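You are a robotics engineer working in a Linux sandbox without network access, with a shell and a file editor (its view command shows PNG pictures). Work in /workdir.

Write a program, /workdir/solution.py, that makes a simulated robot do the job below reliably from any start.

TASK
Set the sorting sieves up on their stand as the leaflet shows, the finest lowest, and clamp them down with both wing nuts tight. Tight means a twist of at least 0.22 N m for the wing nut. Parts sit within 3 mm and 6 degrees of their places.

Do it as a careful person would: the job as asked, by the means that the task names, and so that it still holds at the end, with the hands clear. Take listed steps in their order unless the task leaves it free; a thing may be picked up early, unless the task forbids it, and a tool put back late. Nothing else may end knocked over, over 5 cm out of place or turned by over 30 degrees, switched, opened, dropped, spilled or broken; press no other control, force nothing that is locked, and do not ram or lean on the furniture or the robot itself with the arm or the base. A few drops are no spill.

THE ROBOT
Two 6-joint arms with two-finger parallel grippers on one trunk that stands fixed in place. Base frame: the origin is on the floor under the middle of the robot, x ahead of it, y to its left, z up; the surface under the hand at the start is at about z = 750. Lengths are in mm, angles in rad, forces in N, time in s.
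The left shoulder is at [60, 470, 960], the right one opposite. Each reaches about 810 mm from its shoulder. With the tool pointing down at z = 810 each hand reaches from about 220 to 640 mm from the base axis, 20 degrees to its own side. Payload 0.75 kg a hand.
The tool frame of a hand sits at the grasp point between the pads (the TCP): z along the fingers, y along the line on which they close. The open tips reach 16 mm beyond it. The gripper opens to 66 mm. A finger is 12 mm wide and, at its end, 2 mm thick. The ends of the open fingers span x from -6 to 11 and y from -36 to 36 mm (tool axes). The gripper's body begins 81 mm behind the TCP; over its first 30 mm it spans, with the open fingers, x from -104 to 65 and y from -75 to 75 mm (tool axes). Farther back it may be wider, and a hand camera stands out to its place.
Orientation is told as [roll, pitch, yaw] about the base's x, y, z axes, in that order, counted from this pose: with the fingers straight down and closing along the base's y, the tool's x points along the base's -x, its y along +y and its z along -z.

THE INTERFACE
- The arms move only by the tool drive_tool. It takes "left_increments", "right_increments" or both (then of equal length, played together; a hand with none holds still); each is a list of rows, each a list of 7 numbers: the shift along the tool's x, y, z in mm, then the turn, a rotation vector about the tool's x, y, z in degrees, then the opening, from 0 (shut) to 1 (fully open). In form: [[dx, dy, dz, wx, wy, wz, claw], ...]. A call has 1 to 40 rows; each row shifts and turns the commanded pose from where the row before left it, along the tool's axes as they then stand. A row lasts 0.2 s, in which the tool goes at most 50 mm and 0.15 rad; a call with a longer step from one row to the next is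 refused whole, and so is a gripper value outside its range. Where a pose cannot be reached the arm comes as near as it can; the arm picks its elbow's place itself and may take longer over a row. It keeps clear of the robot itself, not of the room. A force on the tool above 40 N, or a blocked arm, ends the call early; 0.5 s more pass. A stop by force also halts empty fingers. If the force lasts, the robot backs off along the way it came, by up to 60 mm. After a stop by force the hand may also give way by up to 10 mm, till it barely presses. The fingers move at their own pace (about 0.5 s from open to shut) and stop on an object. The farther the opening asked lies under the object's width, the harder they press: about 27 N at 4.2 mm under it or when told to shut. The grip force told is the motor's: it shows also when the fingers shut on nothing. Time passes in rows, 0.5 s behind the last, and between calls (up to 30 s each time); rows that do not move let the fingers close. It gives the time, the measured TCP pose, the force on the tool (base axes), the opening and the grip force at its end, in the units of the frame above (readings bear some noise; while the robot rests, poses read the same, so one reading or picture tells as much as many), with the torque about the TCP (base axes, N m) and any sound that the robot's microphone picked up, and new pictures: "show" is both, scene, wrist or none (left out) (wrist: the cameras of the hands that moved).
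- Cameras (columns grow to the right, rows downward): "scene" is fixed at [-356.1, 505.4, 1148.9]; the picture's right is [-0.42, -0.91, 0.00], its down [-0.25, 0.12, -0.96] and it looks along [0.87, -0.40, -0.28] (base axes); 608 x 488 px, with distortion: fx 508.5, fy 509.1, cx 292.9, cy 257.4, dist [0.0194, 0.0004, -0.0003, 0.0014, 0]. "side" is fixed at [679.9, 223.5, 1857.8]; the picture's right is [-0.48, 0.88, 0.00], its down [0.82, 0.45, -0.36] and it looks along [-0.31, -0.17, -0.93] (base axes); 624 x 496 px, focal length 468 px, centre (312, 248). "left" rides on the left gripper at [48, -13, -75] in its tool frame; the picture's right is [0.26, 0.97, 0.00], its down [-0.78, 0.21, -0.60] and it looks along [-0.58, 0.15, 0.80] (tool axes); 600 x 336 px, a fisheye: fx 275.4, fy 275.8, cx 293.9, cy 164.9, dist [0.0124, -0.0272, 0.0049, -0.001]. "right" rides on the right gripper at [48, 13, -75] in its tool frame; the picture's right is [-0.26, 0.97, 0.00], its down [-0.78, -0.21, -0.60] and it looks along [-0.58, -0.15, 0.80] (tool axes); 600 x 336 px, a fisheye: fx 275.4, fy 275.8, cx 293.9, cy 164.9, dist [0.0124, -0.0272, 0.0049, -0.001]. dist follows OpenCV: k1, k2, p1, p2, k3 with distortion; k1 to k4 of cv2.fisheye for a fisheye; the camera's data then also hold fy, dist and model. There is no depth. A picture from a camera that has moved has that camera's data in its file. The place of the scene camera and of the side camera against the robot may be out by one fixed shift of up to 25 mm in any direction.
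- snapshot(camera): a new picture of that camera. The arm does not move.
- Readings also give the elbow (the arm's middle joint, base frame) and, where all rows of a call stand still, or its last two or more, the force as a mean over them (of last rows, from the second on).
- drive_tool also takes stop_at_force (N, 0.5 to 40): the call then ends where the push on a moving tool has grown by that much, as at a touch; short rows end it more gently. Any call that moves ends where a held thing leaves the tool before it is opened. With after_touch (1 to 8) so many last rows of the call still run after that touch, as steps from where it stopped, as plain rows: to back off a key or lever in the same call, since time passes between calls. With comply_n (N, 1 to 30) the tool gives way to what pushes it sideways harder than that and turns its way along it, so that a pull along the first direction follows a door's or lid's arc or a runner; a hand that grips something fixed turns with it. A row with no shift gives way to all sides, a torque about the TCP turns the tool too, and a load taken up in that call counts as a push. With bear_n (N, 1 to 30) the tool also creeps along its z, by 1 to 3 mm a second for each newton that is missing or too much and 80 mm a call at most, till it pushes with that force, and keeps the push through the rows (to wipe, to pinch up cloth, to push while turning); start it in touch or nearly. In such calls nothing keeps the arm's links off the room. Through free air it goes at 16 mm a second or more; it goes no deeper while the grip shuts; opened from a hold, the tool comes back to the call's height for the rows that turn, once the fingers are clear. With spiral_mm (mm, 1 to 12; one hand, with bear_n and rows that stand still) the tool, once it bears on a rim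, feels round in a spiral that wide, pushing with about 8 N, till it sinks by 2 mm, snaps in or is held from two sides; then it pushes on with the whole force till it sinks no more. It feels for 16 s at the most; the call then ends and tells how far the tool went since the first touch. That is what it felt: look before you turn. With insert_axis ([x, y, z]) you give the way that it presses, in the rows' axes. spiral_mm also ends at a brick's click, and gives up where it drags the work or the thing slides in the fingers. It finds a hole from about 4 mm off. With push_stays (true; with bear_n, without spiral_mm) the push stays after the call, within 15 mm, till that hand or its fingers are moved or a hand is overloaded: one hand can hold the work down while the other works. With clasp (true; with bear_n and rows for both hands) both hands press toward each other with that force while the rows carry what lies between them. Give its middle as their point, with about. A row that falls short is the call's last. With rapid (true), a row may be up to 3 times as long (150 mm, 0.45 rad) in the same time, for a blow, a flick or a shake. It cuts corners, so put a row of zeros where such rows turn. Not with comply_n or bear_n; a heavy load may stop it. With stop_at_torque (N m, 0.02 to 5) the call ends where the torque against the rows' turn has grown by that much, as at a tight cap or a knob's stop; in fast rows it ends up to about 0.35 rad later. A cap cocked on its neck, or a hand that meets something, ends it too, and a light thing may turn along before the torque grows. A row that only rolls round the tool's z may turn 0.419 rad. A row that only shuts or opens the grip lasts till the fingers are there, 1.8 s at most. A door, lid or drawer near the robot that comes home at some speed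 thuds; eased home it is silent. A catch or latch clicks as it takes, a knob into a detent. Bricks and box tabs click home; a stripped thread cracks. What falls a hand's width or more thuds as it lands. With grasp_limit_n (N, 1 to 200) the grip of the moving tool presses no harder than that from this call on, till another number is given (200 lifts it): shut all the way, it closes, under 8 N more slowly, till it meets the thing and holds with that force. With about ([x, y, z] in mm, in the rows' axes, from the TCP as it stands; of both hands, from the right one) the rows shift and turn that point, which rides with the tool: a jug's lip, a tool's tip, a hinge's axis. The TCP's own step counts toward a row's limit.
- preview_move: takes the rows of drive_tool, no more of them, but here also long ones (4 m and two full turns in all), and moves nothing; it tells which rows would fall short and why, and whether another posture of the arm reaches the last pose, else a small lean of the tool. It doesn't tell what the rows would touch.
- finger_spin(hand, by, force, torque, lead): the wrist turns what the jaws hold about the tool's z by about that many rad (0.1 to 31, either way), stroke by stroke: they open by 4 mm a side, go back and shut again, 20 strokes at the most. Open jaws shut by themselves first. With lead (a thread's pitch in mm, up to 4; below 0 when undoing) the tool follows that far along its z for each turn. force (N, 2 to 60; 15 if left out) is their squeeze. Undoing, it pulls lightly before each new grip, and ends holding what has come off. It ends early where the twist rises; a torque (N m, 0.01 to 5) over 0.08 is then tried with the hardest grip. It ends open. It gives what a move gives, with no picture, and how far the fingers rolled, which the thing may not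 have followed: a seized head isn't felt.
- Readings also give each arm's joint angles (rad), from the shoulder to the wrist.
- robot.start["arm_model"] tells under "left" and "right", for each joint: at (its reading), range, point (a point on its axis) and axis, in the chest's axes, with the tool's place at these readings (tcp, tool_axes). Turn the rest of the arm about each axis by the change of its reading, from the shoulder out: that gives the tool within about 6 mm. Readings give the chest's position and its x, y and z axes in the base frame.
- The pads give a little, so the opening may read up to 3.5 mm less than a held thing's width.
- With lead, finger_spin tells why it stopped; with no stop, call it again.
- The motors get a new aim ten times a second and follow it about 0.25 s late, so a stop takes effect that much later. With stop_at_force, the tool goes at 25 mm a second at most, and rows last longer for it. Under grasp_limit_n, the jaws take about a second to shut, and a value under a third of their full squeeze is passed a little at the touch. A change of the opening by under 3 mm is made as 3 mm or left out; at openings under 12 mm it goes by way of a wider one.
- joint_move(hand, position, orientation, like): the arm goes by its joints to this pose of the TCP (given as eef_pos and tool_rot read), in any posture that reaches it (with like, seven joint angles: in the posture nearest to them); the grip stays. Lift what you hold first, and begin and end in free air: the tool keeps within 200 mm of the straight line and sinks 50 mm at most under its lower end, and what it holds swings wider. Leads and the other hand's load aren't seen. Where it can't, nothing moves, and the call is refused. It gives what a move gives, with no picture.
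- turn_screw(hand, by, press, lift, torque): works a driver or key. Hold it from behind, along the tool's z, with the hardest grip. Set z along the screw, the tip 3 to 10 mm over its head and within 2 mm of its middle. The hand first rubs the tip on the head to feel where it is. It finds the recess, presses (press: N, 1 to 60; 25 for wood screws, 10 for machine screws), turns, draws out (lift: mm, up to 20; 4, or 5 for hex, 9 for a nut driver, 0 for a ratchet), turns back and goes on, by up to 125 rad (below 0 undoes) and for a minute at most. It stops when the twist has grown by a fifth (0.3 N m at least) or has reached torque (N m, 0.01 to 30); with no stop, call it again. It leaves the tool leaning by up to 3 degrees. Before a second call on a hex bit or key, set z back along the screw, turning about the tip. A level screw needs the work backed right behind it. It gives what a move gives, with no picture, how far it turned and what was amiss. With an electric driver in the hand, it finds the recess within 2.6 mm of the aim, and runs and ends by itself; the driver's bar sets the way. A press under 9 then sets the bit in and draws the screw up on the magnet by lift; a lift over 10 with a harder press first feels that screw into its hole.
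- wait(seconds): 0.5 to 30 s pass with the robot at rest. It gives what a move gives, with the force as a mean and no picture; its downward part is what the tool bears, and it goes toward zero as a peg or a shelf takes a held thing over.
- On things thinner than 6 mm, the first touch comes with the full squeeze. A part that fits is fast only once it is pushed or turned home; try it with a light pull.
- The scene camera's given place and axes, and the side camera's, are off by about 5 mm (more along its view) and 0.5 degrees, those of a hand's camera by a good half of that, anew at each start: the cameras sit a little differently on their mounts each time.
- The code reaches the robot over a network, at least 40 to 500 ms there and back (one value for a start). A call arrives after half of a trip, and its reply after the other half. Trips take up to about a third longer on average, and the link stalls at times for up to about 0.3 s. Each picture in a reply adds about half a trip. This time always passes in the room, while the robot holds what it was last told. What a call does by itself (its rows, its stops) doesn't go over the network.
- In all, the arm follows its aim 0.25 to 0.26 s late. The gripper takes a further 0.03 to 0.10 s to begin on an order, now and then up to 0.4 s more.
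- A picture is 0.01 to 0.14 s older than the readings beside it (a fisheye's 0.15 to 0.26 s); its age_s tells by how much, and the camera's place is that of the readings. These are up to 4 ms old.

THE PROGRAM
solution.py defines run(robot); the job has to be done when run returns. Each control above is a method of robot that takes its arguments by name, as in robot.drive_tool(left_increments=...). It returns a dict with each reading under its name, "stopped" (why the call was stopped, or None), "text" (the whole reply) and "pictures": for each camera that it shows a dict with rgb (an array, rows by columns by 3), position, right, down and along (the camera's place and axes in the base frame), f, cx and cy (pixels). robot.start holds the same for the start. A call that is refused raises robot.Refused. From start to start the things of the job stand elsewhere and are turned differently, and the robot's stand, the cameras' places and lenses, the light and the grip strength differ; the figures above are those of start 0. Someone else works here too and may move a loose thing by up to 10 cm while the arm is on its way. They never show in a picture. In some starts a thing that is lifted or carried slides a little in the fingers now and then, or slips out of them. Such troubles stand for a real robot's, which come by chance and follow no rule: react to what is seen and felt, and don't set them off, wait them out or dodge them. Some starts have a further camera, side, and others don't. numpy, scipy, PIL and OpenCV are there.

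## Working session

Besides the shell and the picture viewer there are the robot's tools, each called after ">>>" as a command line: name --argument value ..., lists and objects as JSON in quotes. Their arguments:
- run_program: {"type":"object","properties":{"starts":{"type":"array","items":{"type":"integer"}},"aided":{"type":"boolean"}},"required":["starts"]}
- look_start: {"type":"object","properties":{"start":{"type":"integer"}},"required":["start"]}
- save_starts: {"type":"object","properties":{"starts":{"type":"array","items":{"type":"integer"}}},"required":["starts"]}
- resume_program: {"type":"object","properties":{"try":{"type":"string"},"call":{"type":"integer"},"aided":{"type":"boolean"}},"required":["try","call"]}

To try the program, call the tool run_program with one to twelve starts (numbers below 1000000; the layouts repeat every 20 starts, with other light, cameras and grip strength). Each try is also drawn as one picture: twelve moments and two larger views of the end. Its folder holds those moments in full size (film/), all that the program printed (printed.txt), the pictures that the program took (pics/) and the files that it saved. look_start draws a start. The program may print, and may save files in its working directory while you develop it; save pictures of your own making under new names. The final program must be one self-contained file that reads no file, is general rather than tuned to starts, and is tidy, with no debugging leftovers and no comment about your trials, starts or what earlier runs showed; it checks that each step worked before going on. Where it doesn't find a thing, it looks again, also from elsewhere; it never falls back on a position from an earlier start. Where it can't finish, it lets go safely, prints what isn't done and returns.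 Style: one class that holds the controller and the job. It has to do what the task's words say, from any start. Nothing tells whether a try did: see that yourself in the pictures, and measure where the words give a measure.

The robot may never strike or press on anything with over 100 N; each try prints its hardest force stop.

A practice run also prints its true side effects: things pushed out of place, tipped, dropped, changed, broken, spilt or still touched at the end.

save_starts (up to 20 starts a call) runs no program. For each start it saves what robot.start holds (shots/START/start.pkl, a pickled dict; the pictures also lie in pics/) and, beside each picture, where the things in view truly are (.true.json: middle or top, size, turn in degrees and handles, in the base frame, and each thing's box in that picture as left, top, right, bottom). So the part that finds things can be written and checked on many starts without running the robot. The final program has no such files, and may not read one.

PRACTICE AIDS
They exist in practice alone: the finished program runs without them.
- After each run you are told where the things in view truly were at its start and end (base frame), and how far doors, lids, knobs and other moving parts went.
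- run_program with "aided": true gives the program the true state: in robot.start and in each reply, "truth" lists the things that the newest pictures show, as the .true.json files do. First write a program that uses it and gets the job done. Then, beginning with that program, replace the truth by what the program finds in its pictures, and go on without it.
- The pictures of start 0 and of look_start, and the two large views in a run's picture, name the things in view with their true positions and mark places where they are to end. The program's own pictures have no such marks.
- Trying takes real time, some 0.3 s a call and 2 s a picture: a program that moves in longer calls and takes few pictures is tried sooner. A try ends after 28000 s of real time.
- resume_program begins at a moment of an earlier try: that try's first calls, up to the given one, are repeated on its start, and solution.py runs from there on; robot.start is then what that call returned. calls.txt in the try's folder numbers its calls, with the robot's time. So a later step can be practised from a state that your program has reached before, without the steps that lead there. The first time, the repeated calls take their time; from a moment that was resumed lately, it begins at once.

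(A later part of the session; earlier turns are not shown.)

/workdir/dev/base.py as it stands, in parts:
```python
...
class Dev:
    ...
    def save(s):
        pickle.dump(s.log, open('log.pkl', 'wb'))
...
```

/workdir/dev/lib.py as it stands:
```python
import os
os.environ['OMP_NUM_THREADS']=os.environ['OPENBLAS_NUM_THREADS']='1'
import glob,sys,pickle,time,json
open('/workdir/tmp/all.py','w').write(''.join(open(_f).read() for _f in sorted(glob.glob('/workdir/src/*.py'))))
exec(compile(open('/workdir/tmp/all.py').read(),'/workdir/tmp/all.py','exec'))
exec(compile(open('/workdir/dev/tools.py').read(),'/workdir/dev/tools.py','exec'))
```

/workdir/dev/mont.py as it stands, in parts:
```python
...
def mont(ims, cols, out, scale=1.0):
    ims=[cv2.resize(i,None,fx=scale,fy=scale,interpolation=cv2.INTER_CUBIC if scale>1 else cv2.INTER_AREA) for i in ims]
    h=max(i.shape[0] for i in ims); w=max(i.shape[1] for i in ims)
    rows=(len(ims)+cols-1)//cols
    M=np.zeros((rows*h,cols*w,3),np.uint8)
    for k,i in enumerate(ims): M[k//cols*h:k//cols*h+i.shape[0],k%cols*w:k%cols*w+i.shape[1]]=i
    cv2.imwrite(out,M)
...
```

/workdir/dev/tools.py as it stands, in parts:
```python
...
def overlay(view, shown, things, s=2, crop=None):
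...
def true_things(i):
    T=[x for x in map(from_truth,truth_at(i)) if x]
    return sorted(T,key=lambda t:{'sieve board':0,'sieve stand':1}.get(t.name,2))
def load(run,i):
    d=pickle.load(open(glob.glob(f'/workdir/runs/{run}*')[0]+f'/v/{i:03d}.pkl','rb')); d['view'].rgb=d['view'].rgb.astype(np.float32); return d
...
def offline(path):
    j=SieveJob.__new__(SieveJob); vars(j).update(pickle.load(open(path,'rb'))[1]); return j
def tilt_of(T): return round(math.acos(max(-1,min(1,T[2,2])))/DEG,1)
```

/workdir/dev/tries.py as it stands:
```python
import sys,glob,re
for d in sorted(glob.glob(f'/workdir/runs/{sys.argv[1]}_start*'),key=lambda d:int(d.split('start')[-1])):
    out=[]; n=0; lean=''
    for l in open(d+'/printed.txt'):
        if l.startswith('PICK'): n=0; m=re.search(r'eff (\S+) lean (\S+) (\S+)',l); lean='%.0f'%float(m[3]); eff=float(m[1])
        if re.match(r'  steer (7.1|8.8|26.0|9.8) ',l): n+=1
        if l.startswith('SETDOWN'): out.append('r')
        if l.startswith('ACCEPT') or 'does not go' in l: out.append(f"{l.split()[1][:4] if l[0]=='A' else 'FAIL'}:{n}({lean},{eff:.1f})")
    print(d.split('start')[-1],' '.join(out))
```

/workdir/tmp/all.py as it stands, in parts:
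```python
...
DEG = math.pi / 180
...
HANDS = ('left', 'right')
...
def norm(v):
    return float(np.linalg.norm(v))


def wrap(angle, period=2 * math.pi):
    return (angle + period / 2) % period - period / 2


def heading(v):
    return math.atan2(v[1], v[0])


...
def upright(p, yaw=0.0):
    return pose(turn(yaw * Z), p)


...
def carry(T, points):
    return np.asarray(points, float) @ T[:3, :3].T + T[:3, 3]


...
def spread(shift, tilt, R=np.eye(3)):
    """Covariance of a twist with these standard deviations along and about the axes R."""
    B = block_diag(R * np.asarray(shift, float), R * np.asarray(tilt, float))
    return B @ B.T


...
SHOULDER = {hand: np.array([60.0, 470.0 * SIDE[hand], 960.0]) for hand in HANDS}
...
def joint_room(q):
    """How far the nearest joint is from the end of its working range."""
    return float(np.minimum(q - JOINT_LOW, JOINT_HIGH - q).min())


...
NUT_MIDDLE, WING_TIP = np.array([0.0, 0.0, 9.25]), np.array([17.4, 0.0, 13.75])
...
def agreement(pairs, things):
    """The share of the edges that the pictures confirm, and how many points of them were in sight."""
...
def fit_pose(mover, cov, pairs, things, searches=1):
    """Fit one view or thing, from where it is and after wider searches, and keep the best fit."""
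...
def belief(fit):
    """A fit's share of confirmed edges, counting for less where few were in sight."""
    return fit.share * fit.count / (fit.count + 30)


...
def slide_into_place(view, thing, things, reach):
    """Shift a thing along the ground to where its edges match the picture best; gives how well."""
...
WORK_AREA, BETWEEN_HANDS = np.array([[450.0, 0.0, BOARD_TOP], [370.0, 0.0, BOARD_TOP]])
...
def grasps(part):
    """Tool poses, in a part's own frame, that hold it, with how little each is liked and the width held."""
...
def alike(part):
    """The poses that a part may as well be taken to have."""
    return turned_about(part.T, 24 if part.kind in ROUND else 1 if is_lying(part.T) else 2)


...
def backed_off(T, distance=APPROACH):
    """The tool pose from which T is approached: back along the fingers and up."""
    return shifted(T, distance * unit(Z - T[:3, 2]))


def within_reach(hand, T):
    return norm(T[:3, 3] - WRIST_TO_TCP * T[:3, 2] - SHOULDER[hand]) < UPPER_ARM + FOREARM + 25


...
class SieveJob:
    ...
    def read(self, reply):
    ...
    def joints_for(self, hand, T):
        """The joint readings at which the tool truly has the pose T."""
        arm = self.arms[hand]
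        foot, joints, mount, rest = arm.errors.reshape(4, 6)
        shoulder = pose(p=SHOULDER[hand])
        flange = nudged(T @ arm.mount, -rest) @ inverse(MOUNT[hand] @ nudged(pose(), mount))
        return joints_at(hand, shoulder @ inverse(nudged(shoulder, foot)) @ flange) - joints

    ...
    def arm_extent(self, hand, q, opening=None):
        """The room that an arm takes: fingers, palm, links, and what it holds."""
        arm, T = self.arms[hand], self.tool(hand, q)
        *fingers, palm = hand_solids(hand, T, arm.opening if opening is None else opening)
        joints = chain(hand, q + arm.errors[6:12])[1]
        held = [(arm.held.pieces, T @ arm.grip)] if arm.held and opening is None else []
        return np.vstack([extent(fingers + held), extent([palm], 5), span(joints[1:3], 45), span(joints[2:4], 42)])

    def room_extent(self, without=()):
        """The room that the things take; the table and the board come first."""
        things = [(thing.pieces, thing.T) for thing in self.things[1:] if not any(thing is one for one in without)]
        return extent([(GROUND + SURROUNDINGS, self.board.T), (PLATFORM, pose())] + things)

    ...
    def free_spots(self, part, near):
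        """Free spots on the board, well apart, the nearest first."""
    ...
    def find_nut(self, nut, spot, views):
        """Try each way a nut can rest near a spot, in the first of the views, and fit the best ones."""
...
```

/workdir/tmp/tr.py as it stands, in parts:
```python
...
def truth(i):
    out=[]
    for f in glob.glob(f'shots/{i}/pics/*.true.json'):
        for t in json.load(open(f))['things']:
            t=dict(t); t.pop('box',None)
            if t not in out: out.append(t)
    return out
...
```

View /workdir/tmp/m.png

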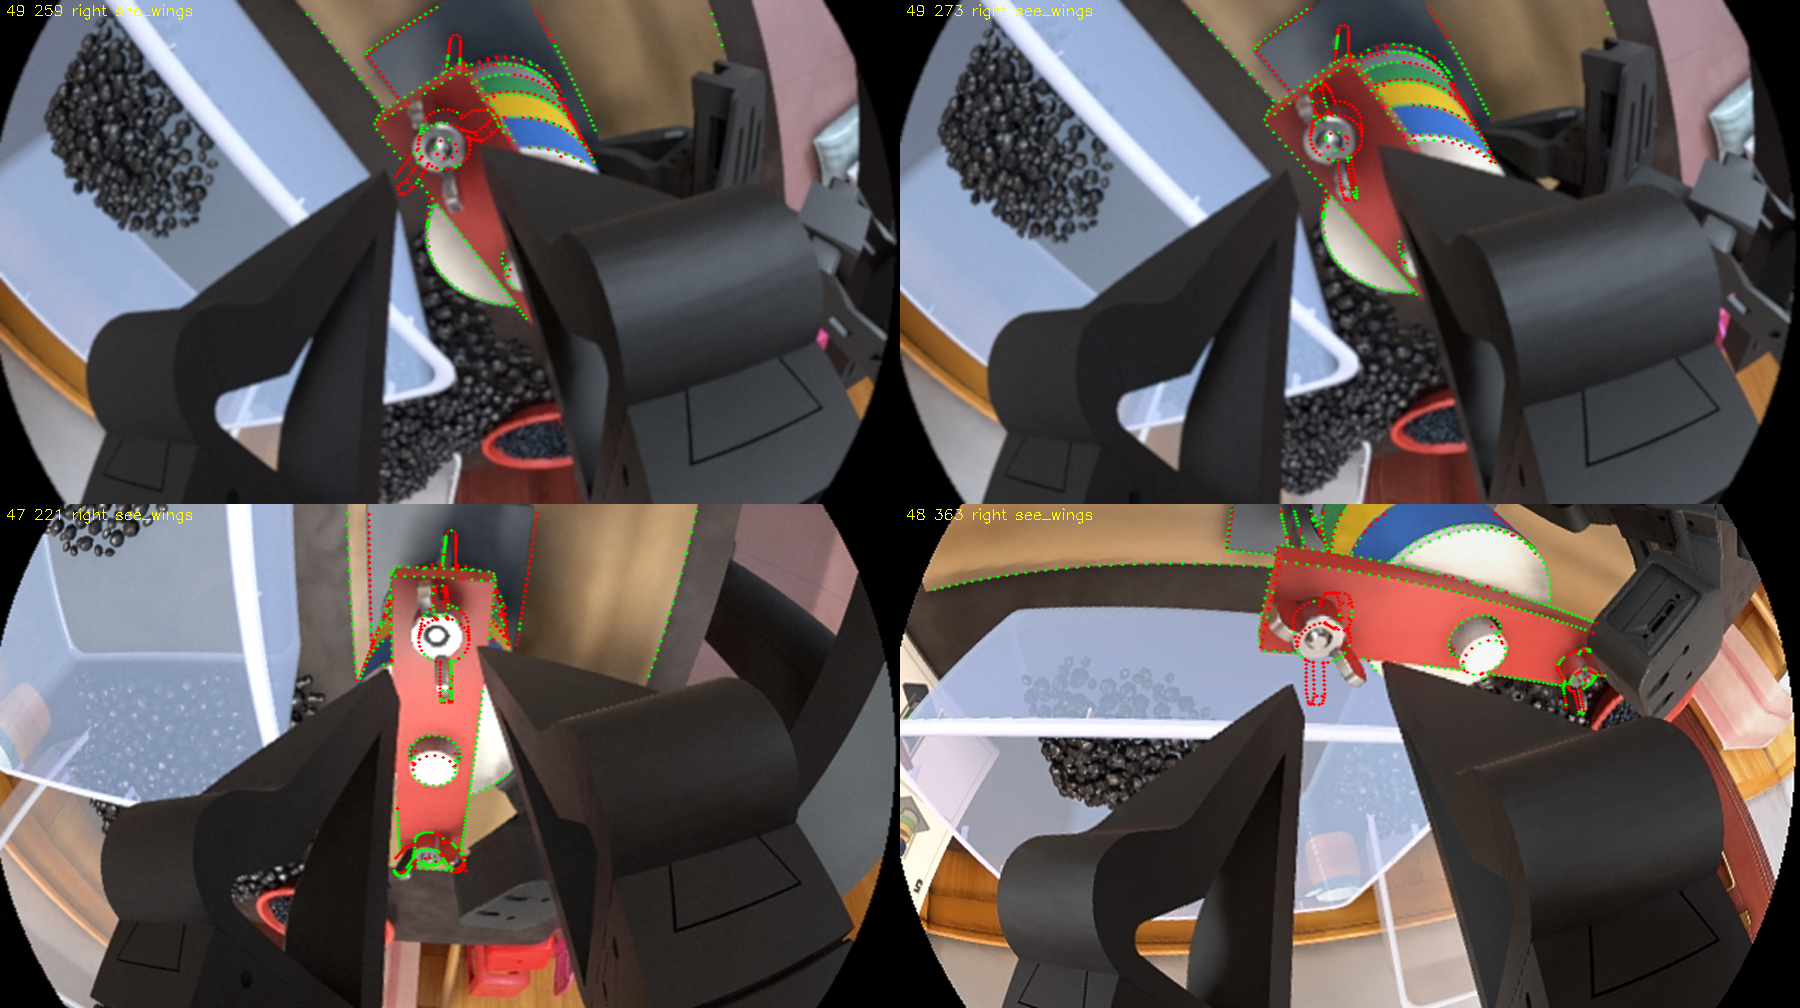

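```bash
cd /workdir; cat > tmp/t_w.py <<'E'
exec(open('/workdir/dev/lib.py').read())
D=pickle.load(open('/workdir/tmp/wings.pkl','rb'))[int(sys.argv[1])::2]
res=[]
for d in D:
    v=d['view']; v.rgb=v.rgb.astype(np.float32); nut=d['nut']; things=d['things']; stand=things[1]
    p=carry(stand.T,(0,nut.side*58,nut.height-nut.turned/math.tau))
    row=[d['s'],d['i'],d['t']['foot_top_z'][0]-p[2],v.fit.share]
    tried=[]
    for yaw in np.arange(0,180,9)*DEG:
        nut.T=upright(p,yaw); tried.append((slide_into_place(v,nut,things,4),nut.T))
    fits=[]
    for _,nut.T in sorted(tried,key=lambda one:-one[0])[:6]:
        fits.append(fit_pose(nut,spread(1,(0.005,0.005,0.1)),[(v,nut)],things,0))
    b=max(fits,key=belief); y=heading(b.T[:3,0])
    far=max([0]+[belief(f) for f in fits if abs(wrap(heading(f.T[:3,0])-y,math.pi))>25*DEG])
    row+=[wrap(y-d['t']['yaw']*DEG,math.pi)/DEG,belief(b),far,*(b.T[:3,3]-p)]
    res.append(row); v.rgb=None
np.save(f'/workdir/tmp/w{sys.argv[1]}.npy',np.array(res))
E
time (python3 tmp/t_w.py 0 & python3 tmp/t_w.py 1; wait); python3 - <<'E'
import numpy as np
np.set_printoptions(precision=2,suppress=True,linewidth=200)
R=np.vstack([np.load(f'/workdir/tmp/w{k}.npy') for k in (0,1)]); R=R[np.lexsort((R[:,1],R[:,0]))]
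print(np.percentile(abs(R[:,4]),[50,90,99]),np.percentile(R[:,5],[1,10,50]),np.percentile(R[:,5]-R[:,6],[1,10,50])); print(np.percentile(R[:,7:],[1,10,50,90,99],axis=0))
print(R[(abs(R[:,4])>6)|(R[:,5]<.42)][:30])
E
```

```text
[0.38 0.96 1.68] [0.49 0.55 0.61] [0.11 0.18 0.26]
[[-1.99 -2.22 -0.78]
 [-0.78 -1.42 -0.35]
 [ 0.42 -0.52  0.09]
 [ 1.37 -0.07  0.47]
 [ 2.57  0.62  0.77]]
[[ 43.   155.     0.54   0.07  32.41   0.32   0.28   4.48   2.88   0.85]]
real	1m5.676s
user	2m7.996s
sys	0m1.533s
```

```bash
cd /workdir; python3 dev/tries.py 033 | cut -c1-260; sed -i 's/^print/print/' tmp/a.py; cat > tmp/a.py <<'E'
exec(open('/workdir/dev/lib.py').read())
j=offline(glob.glob('/workdir/runs/033_start41/ck_26_fail.pkl')[0]); p=j.loose[0]; room=j.room_extent([p])
print(p.T[:3,3],j.board.T[:3,3],[(t.name,t.T[:2,3].round()) for t in j.things[2:] if t.kind!='spot'])
R=[]
for g,_,w in grasps(p):
    for T in alike(p):
        T=T@g
        if within_reach('right',T):
            o=[]
            for th in (T,backed_off(T)):
                q=j.joints_for('right',th); arm=j.arm_extent('right',q,26)
                c=np.maximum(arm[:,None,0]-room[2:,1],room[2:,0]-arm[:,None,1]).max(2); k=np.unravel_index(c.argmin(),c.shape)
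                o+=[joint_room(q),c.min(),k[0],k[1]+2]
            R.append([180-tilt_of(T),heading(T[:3,2])/DEG,heading(T[:3,0])/DEG]+o)
R=np.array(R); R=R[(R[:,3]>0)&(R[:,7]>0)]; print(len(R)); print(R[np.argsort(-np.minimum(R[:,4],R[:,8]))[:6]])
print([s.round() for s in j.free_spots(p,BETWEEN_HANDS)])
E
python3 tmp/a.py
```

```text
40 catc:2(30,1.1) fine:1(40,1.2) medi:1(20,0.5) coar:5(30,0.7) siev:2(30,0.9) FAIL:10(20,1.5)
41 
42 catc:1(30,1.1) fine:1(40,1.1) medi:2(30,0.7) coar:1(30,0.7) siev:1(30,0.9) clam:1(20,1.6) r wing:4(20,0.4) r r wing:4(30,0.9)
43 catc:3(40,1.5) fine:3(30,1.2) medi:1(30,1.0) coar:1(20,0.7) siev:1(30,0.8) clam:1(30,1.6) r wing:2(30,0.8) r wing:3(20,0.7)
44 catc:1(50,2.1) fine:1(40,1.3) medi:1(40,1.4) coar:2(30,0.9) siev:1(40,1.1) clam:3(40,2.3) r wing:2(40,1.1)
45 catc:3(0,0.7) fine:1(20,1.1) medi:1(10,0.4) coar:1(30,1.0) siev:1(40,1.1) clam:1(20,1.5) r wing:1(50,1.4) r wing:1(20,0.5)
46 catc:1(30,1.1) fine:1(40,1.2) medi:1(20,0.5) coar:1(40,1.3) siev:1(40,1.4) clam:1(30,1.5) r wing:1(20,0.5) r wing:2(30,0.8)
47 catc:1(30,1.1) fine:1(30,1.2) medi:2(20,0.5) coar:1(40,1.2) siev:2(40,1.4) clam:2(30,1.6) r r wing:4(20,0.5) r wing:6(30,0.8)
48 catc:1(40,1.7) fine:1(40,1.8) medi:1(30,1.0) coar:2(40,1.2) siev:1(40,1.4) clam:1(40,2.2) wing:2(30,0.8) r wing:8(50,1.5)
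49 catc:2(30,1.1) fine:1(30,1.2) medi:1(20,0.6) coar:3(20,0.6) siev:4(30,0.8) clam:1(20,1.6) r wing:2(30,0.7) r wing:1(20,0.5)
50 catc:4(40,1.6) fine:2(30,1.2) medi:1(30,1.1) coar:1(20,0.6) siev:6(30,0.9) clam:1(30,1.6) r wing:3(30,0.7) r r wing:2(20,0.6)
51 catc:1(30,1.1) fine:2(40,1.1) medi:4(10,0.5) coar:2(20,0.7) siev:2(30,0.9) clam:1(20,1.5) r wing:1(20,0.7) r wing:9(20,0.5)
[ 578.83 -174.31  759.25] [523.85  81.03 759.  ] [('fine sieve', array([449., 281.])), ('medium sieve', array([523., -57.])), ('coarse sieve', array([607., 326.])), ('clamp yoke', array([463., 125.])), ('catch pan', array([ 579., -174.])), ('sieve lid', array([457., 405.]))]
224
[[ 30.2  -29.86 -30.05   0.37  47.95   8.    21.     0.47  64.41   0.     2.  ]
 [ 30.2  -29.86 149.95   0.38  47.37   6.     2.     0.47  60.4    4.     2.  ]
 [ 40.2  -14.96 164.97   0.36  42.19   7.    21.     0.42  55.98   6.     3.  ]
 [ 30.2  -14.95 -15.02   0.41  41.23   7.     2.     0.48  48.28   6.     3.  ]
 [ 30.2  -14.95 164.98   0.42  40.78   6.     3.     0.49  46.63   6.     3.  ]
 [ 40.2  -29.9  149.93   0.37  38.89   7.    21.     0.47  67.     3.     2.  ]]
[]
```

```bash
cd /workdir; cat > tmp/a.py <<'E'
exec(open('/workdir/dev/lib.py').read())
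import re
# estimated vs true offset of the held part from its seat, at each measure
for s,name,k in ((51,'wing nut',1),(48,'wing nut',1),(47,'wing nut',1),(50,'sieve lid',0),(40,'clamp yoke',0)):
    out=[]
    for l in open(f'/workdir/runs/033_start{s}/printed.txt'):
        m=re.match(r'\s+look#(\d+) .* measure',l)
        if m:
            d=load(f'033_start{s}',int(m.group(1))); v=d['view']
            hs=[h for h in HANDS if d['arms'][h].held and d['arms'][h].held.name==name]
            if not hs or v.hand!='right': continue
            p=d['arms'][hs[0]].held; st=d['things'][1]
            if p.T[2,3]<850 or (name=='wing nut' and sum(t.kind=='nut' for t in d['things'])!=k+1): continue
            t=min([t for t in d['truth'] if t['name']==name],key=lambda t:norm(np.array(t['centre'])-p.T[:3,3]),default=None)
            ts=[t for t in d['truth'] if t['name']=='sieve stand']
            if t is None or not ts: continue
            mid={'wing nut':9.25,'sieve lid':15,'clamp yoke':5}[name]
            e=(carry(p.T,mid*Z)-st.T[:3,3])[:2]-(np.array(t['centre'])-ts[0]['centre'])[:2]
            out.append(f"#{m.group(1)} {e.round(1)} st{(st.T[:2,3]-d['things'][0].T[:2,3]).round(1)}{heading(st.T[:3,0])/DEG:.1f}/{np.array(ts[0]['centre'][:2])}{ts[0]['yaw']}")
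    print(s,name,'\n   '.join(out))
E
python3 tmp/a.py; n=$(grep -n "ACCEPT wing" runs/033_start51/printed.txt | tail -1 | cut -d: -f1); sed -n "$((n-50)),$((n))p" runs/033_start51/printed.txt | grep -E "steer (9|4)|refit" | sed 's/  */ /g' | cut -c1-100
```

```text
51 wing nut #126 [ 0.2 -0.1] st[50.6  0. ]-0.1/[475. -20.]-90.0
   #128 [0.3 0.2] st[50.6  0. ]-0.1/[475. -20.]-90.0
   #130 [-0.1 -0.3] st[50.6  0. ]-0.1/[475. -20.]-90.0
   #132 [ 0.1 -0. ] st[50.6  0. ]-0.1/[475. -20.]-90.0
   #134 [-0.5 -0.2] st[50.6  0. ]-0.1/[475. -20.]-90.0
   #136 [ 0.5 -1.1] st[50.6  0. ]-0.1/[475. -20.]-90.0
   #138 [ 0.2 -0.6] st[50.6  0. ]-0.1/[475. -20.]-90.0
48 wing nut #149 [-1.3 -0.3] st[51.2 -0. ]0.1/[575. -20.]-90.0
   #151 [-0.2 -0.2] st[51.2 -0. ]0.1/[575. -20.]-90.0
   #153 [ 0.1 -0.3] st[51.2 -0. ]0.1/[575. -20.]-90.0
   #155 [ 0.9 -0.2] st[51.2 -0. ]0.1/[575. -20.]-90.0
   #157 [0.8 0.5] st[51.2 -0. ]0.1/[575. -20.]-90.0
   #159 [2.1 1.2] st[51.2 -0. ]0.1/[575. -20.]-90.0
   #161 [1.3 0.1] st[51.2 -0. ]0.1/[575. -20.]-90.0
47 wing nut #130 [-0.1 -1.2] st[50.3 -0.2]-0.2/[525. -70.]-90.0
   #132 [ 1.5 -0.4] st[50.3 -0.2]-0.2/[525. -70.]-90.0
   #134 [ 1.4 -0.6] st[50.3 -0.2]-0.2/[525. -70.]-90.0
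   #136 [ 1.5 -0.8] st[50.3 -0.2]-0.2/[525. -70.]-90.0
   #138 [ 0.9 -0.6] st[50.3 -0.2]-0.2/[525. -70.]-90.0
50 sieve lid #61 [-0.  1.] st[49.7  0.2]-0.1/[525.  30.]-90.0
   #63 [-0.4  0.4] st[49.7  0.2]-0.1/[525.  30.]-90.0
   #65 [-0.1 -0.1] st[49.7  0.2]-0.1/[525.  30.]-90.0
   #67 [-0.2 -0.4] st[49.7  0.2]-0.1/[525.  30.]-90.0
   #69 [-0.2 -0.3] st[49.7  0.2]-0.1/[525.  30.]-90.0
40 clamp yoke #86 [-1.5 -1.5] st[52.5  0.8]-1.4/[475. -20.]-90.0
   #88 [-1.4  0.3] st[52.5  0.8]-1.4/[475. -20.]-90.0
   #90 [-1.3 -0.3] st[52.5  0.8]-1.4/[475. -20.]-90.0
   #92 [-1.1 -0.3] st[52.5  0.8]-1.4/[475. -20.]-90.0
   #94 [-1.7 -0.2] st[52.5  0.8]-1.4/[475. -20.]-90.0
   #96 [-1.5  0.5] st[52.5  0.8]-1.4/[475. -20.]-90.0
   #98 [-2.2 -0.5] st[52.5  0.8]-1.4/[475. -20.]-90.0
   #100 [ 0.4 -0.6] st[52.5  0.8]-1.4/[475. -20.]-90.0
   #102 [ 0.6 -1.3] st[52.5  0.8]-1.4/[475. -21.]-91.0
 refit measure [-0.3 -0.2 0.3 -0.1 29.7 0.5] 0.76/177 [475.1 -78.8 933. ] 1.2 [([476, -78, 942], 165
 refit measure [ 0.2 -0.3 -0.2 0.4 -19.1 17.4] 0.77/176 [474.6 -79.7 921.8] 1.1 [([475, -79, 931], 1
 steer 9.8 [ 0.6 0.9 11.8 12.8 -10.5 -11.4] [-6. -5. 1.]
 steer 9.8 [ 0.2 0.3 11.7 11.5 -8.2 -8.6] [-7. -6. -2.]
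 refit measure [ 0. 0.2 0.1 1.7 -5.1 0.1] 0.77/180 [474.1 -78.6 921.5] 0.8 [([475, -78, 931], 163, 1
 steer 9.8 [ 0.5 1.1 11.9 14.5 -11.7 -12.7] [-6. -5. 0.]
 steer 9.8 [ 1.2 0.8 11.2 11.9 -11. -9.5] [-4. -4. 1.]
 refit measure [ -0.5 -0.6 0. -34.1 34.6 -24.3] 0.85/177 [473.9 -80.1 921.8] 2.2 [([475, -79, 931], 
 steer 9.8 [ 1.6 1.4 13.4 -20.7 4.2 -1.6] [-2. -1. 2.]
 steer 9.8 [ 2.4 1.3 12.6 -21.6 2.2 7.7] [-1. -0. 2.]
 refit measure [ 0.1 -0.1 -0.1 -7.8 13.3 0.1] 0.83/179 [473.5 -79.2 924.1] 2.7 [([475, -78, 934], 16
 steer 9.8 [ -0.2 0.5 7.3 -41.2 30.8 27.9] [-10. -8. -3.]
 steer 9.8 [ 0.8 0.9 8.8 -39.9 27.7 26.9] [-7. -5. -1.]
 refit measure [-0.3 0. 0.1 -0.3 2.3 0.2] 0.81/180 [474.1 -79. 923.9] 2.8 [([475, -77, 934], 167, 3,
 steer 9.8 [ 2.8 2.3 13.8 -30.4 14.2 28.4] [2. 2. 3.]
 refit measure [-0.2 -0.4 -0.2 -7.2 4.5 -2.2] 0.82/179 [473.9 -79. 911.2] 4.0 [([475, -77, 920], 168
 refit accept [-0.2 -0.2 -0.3 19.6 18.5 59.8] 0.83/232 [473.9 -78.8 909.5] 1.5 [([475, -78, 919], 16
```

```bash
cd /workdir; cat > tmp/a.py <<'E'
exec(open('/workdir/dev/lib.py').read())
import re
for s in (40,42,43,44,45,46,47,48,49,50,51):
    out=[];n=0
    for l in open(f'/workdir/runs/033_start{s}/printed.txt'):
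        m=re.match(r'\s+look#(\d+) .* (accept|see_wings) (\S+)',l)
        if m:
            n+=1
            if n%(2 if m.group(2)=='accept' else 14): continue
            d=load(f'033_start{s}',int(m.group(1))); b,st=d['things'][:2]
            ts=[t for t in d['truth'] if t['name']=='sieve stand']; tb=[t for t in d['truth'] if t['name']=='sieve board']
            if not ts or not tb: continue
            tr=np.array(ts[0]['centre'][:2])-tb[0]['centre'][:2]-[50,0]
            e=st.T[:2,3]-b.T[:2,3]-[50,0]
            out.append(f"{m.group(2)[0]}{e[0]:.1f},{e[1]:.1f},{heading(st.T[:3,0])/DEG:.1f}"+(f"[{tr[0]:.0f},{tr[1]:.0f},{ts[0]['yaw']-tb[0]['yaw']:.0f}]" if tr.any() or ts[0]['yaw']!=tb[0]['yaw'] else ''))
    print(s,' '.join(out))
E
python3 tmp/a.py
```

```text
40 a0.2,-0.2,0.0 a0.2,-0.1,-0.1 a0.4,-0.1,0.2 a1.0,0.3,0.2 a2.5,0.8,-1.4
42 a-0.0,-0.1,-0.0 a0.3,-0.2,-0.1 a0.4,0.2,0.0 a0.3,0.1,0.1 a0.4,0.4,-0.1 a0.5,0.5,0.1 a0.8,-0.1,0.0 s-0.4,0.3,0.4 s-0.4,0.4,0.3[-1,0,0] s-0.5,0.1,0.3[-1,0,0]
43 a0.2,0.1,-0.1 a0.5,-0.6,-0.1 a0.3,-0.2,-0.0 a0.1,0.3,0.4 a0.0,0.2,0.3 a-0.1,0.4,0.3 a1.3,0.2,-0.0 a1.1,0.0,0.2 s0.4,-0.2,0.1
44 a0.3,0.1,0.1 a0.9,0.4,0.1 a1.0,0.3,-0.0 a0.8,0.2,0.0 a0.7,0.2,0.0 a0.5,0.2,-0.0 a1.1,-0.0,-0.1
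45 a0.1,0.0,0.1 a-0.0,-0.2,0.0 a0.1,-0.7,-0.0 a0.1,-1.0,-0.0 a0.2,-0.9,0.0 a0.2,-0.6,0.0 a0.9,-0.1,0.1 a0.5,-0.1,0.0 s0.3,0.3,-0.1[0,1,0] s-0.1,0.4,-0.2 s-0.6,0.3,0.3
46 a0.8,0.0,0.1 a0.4,-0.2,0.0 a0.1,-0.8,0.2 a1.0,0.0,-0.1 a0.8,0.1,-0.1 a0.8,0.4,0.2 a1.3,0.1,0.1 a1.5,-0.2,0.2 s0.6,-0.5,0.5 s0.7,0.9,0.2 s0.2,0.4,0.0 s0.1,1.3,0.1 s-3.0,0.6,-2.1[-3,0,-3]
47 a-0.1,-0.1,0.2 a-0.1,-0.2,0.3 a-0.3,-0.5,0.3 a-0.5,-0.7,0.2 a-0.4,-0.8,0.3 a-0.3,-0.7,-0.1 a0.3,-0.1,-0.3 a-0.0,-0.0,-0.2 s-0.4,0.5,-0.2 s-1.1,0.7,-0.7 s-1.1,1.2,-0.7[0,1,0]
48 a0.3,0.0,-0.0 a0.7,0.2,0.1 a0.9,0.6,0.4 a0.6,0.1,-0.1 a0.4,0.6,0.2 a0.3,0.9,0.4 a0.8,-0.1,0.1 a1.0,-0.0,0.5 s6.2,0.4,-1.6[3,1,-3] s3.0,1.0,-2.2[2,2,-3] s2.8,0.2,-2.5[3,1,-3] s3.5,-0.0,-2.6[2,0,-3] s3.2,0.1,-2.6[2,1,-3] s2.2,0.1,-2.6[2,1,-3] s1.7,0.9,-2.8[2,1,-3]
49 a0.3,0.2,0.1 a-0.4,-2.3,-0.3 a0.9,0.3,-0.1 a0.9,0.2,-0.3 a0.5,-0.2,-0.0 a1.0,0.1,-0.3 a1.4,-0.0,-0.3 s0.3,0.7,-0.6 s-4.3,-2.7,-0.7[0,1,0] s0.3,0.9,-0.5 s-0.1,1.2,-0.4[-1,1,0] s-0.9,-0.0,-0.4
50 a-0.5,-1.1,0.2 a-0.2,-1.7,-0.5 a-0.7,-0.3,-0.1 a-0.3,0.2,-0.1 a-0.2,0.9,-0.1 a-0.3,0.7,-0.1 a1.3,0.3,-0.2 a1.0,-0.1,-0.0 s0.4,-0.1,-0.4 s0.1,-0.3,-0.1 s0.2,-0.3,-0.2[0,-1,0]
51 a-0.0,-0.1,-0.0 a-0.0,-0.2,-0.0 a0.0,-0.2,0.0 a0.0,-0.2,0.1 a-0.1,-0.2,-0.1 a0.7,0.1,-0.1 a0.5,0.0,-0.0 s-0.2,0.6,0.0[0,1,0] s-0.5,0.5,-0.3 s-1.0,-0.3,-0.4
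```

```bash
cd /workdir; ls runs/033_start44 | grep fail | tr '\n' ' '; grep -B4 "no way to take" runs/033_start44/printed.txt | grep -E "NUT|at " | head -4 | cut -c1-220; cat tmp/t_nut.py; python3 - <<'E'
exec(open('/workdir/dev/lib.py').read())
for i in range(20):
    T=true_things(i); b=T[0].T[:2,3]
    print(i,[((t.T[:2,3]-b).round().astype(int).tolist(),round(min(norm((t.T[:3,3]-SHOULDER[h])[:2]) for h in HANDS)),round(t.truth['tilt'])) for t in T if t.name=='wing nut'],end='; ')
E
```

```text
ck_200_fail.pkl ck_278_fail.pkl ck_375_fail.pkl ck_418_fail.pkl ck_443_fail.pkl ck_467_fail.pkl ck_491_fail.pkl ck_515_fail.pkl ck_57_fail.pkl   NUT 0.49/215 [645.1 199.  757.1] 56 [ 0.18  0.98 -0.01] [([638, 200, 766], 57, 90, [754, 779])]
  at ['install', '<genexpr>', 'advance', 'relay_move'] c278 t584
  NUT 0.51/220 [645.3 199.3 757.3] 50 [0.09 1.   0.  ] [([638, 200, 766], 57, 90, [754, 779])]
  at ['install', '<genexpr>', 'advance', 'relay_move'] c375 t815
exec(open('/workdir/dev/lib.py').read())
for i in eval(sys.argv[1]):
    st=pickle.load(open(f'/workdir/shots/{i}/start.pkl','rb'))
    j=SieveJob(Record(start=st,snapshot=lambda camera:st)); j.things=true_things(i); j.board,j.stand=j.things[:2]; j.nuts={}
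    K={p.name:p for p in kit()}
    for p in j.things[2:]:
        vars(p).update(vars(K[p.name]))
        if p.kind!='nut': j.stand.pieces=j.stand.pieces+[moved(x,upright([0,0,p.height])) for x in p.pieces]
    j.things=j.things[:2]+[p for p in j.things[2:] if p.kind=='nut']
    print('start',i,j.stand.T[:2,3])
    for p in j.things[2:]:
        T0=p.T; t=p.truth
        for f in (0,math.pi):
          for rock in (-1,1):
            p.T=resting(NUT,turn((t['yaw']*DEG+f)*Z)@turn(90*DEG*X)@turn(rock*NUT_ROCKS*Z),t['centre'],759 if t['foot_top_z'][0]>755 else 750,NUT_MIDDLE); t0=time.time()
            try: m=j.relay_move(p); print('  ',t['centre'][:2],round(heading(p.T[:3,2])/DEG),m.hand,'eff %.2f'%m.effort,'lean %.0f %.0f'%(180-tilt_of(m.start@m.grasp),180-tilt_of(m.goal@m.grasp)),m.width,m.goal[:2,3].round(),tilt_of(m.goal),'%.1fs'%(time.time()-t0))
            except Setback as e: print('  ',t['centre'][:2],round(heading(p.T[:3,2])/DEG),'NONE')
        p.T=T0
0 [([50, -118], 531, 90), ([-93, -288], 317, 90)]; 1 [([-71, -169], 548, 90), ([-103, -228], 484, 90)]; 2 [([73, -156], 528, 90), ([-20, -244], 402, 90)]; 3 [([-24, -131], 538, 90), ([-111, 6], 530, 90)]; 4 [([114, 172], 638, 90), ([-27, -122], 579, 90)]; 5 [([63, 152], 578, 90), ([-41, -279], 346, 90)]; 6 [([-20, -248], 423, 90), ([-95, -253], 352, 90)]; 7 [([77, -164], 546, 90), ([-32, -10], 547, 90)]; 8 [([-10, -260], 493, 90), ([-85, -280], 416, 90)]; 9 [([36, 150], 526, 90), ([-47, -290], 356, 90)]; 10 [([43, 163], 535, 90), ([-89, -246], 413, 90)]; 11 [([31, 123], 540, 90), ([-105, -288], 306, 90)]; 12 [([-130, -266], 298, 90), ([-54, -185], 409, 90)]; 13 [([60, -140], 430, 0), ([-95, -279], 231, 90)]; 14 [([61, 126], 613, 90), ([-125, -254], 420, 135)]; 15 [([27, -118], 514, 90), ([-36, -249], 386, 90)]; 16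 [([-135, -303], 333, 0), ([-100, -180], 403, 90)]; 17 [([73, -126], 517, 90), ([-93, -281], 297, 90)]; 18 [([55, -171], 504, 90), ([-26, -264], 387, 90)]; 19 [([60, -140], 526, 0), ([-32, -225], 402, 90)]; 
```

```bash
cd /workdir; grep -B3 "NUT 0" runs/033_start44/printed.txt | grep -E "close_ups|NUT" | sed -n 5,16p | cut -c1-130; cat > tmp/a.py <<'E'
exec(open('/workdir/dev/lib.py').read())
import re
L=[int(x) for x in re.findall(r'look#(\d+) .* close_ups',open('/workdir/runs/033_start44/printed.txt').read())][2:4]
ds=[load('033_start44',i) for i in L]; views=[d['view'] for d in ds]
j=offline('/workdir/runs/033_start44/ck_278_fail.pkl'); nut=j.loose[0]; ims=[]
for g in (759.,750.):
    j.grounds_near=lambda s:[g]
    j.find_nut(nut,j.spots[0],views); print(g,j.spots[0],carry(nut.T,NUT_MIDDLE),nut.T[2,:3],[agreement([(v,nut)],j.things) for v in views])
    ims+=[overlay(v,[nut],j.things,6,([638,200,766],36)) for v in views]
ims+=[overlay(v,[],j.things,6,([638,200,766],36)) for v in views]
print([v.T[:3,3] for v in views])
mont([ims[k] for k in (0,2,4,1,3,5)],3,'/workdir/tmp/m.png')
E
python3 tmp/a.py
```

```text
   look#127 c302 t659 left close_ups 0.66/602 [ 0.5  0.1  0.1  0.8  0.3 -1.9]
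  NUT 0.46/221 [644.3 199.6 757.4] 48 [0.06 1.   0.  ] [([638, 200, 766], 57, 90, [754, 779])]
   look#128 c304 t665 right close_ups 0.75/470 [ 0.5 -0.1 -0.2 -0.8  1.  -1.6]
   look#129 c306 t670 right close_ups 0.72/283 [ 0.2  0.   0.6 -0.2 -1.2  0.7]
  NUT 0.87/234 [500.2 -93.4 766.3] -99 [-0.3   0.96  0.  ] [([498, -94, 766], -98, 90, [754, 779])]
  NUT 0.80/113 [460.8 -58.1 768.3] 87 [-0. -0.  1.] [([460, -59, 768], 86, 0, [759, 778])]
   look#155 c373 t810 left close_ups 0.65/128 [ 0.8 -0.5 -0.7 -1.2  0.1  1.6]
   look#156 c375 t815 left close_ups 0.68/605 [ 0.4  0.4 -0.1  0.5  0.5 -1.7]
  NUT 0.51/220 [645.3 199.3 757.3] 50 [0.09 1.   0.  ] [([638, 200, 766], 57, 90, [754, 779])]
   look#167 c397 t884 left close_ups 0.67/132 [ 0.8 -0.4 -0.6 -0.8 -0.   1.8]
   look#168 c399 t889 left close_ups 0.67/600 [ 0.5  0.2 -0.1  1.   0.1 -1.5]
  NUT 0.45/221 [644.4 199.6 757.2] 49 [0.07 1.   0.  ] [([638, 200, 766], 57, 90, [754, 779])]
759.0 [650.36 206.48 763.  ] [649.25 203.35 766.13] [-0.29  0.96 -0.  ] [(np.float64(0.3994482856599035), 108), (np.float64(0.3240143159237568), 113)]
750.0 [650.36 206.48 763.  ] [644.28 199.57 757.37] [0.06 1.   0.  ] [(np.float64(0.576822732269466), 115), (np.float64(0.32837118017206074), 106)]
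[array([563.91, 232.65, 892.05]), array([634.62, 319.55, 866.05])]
```

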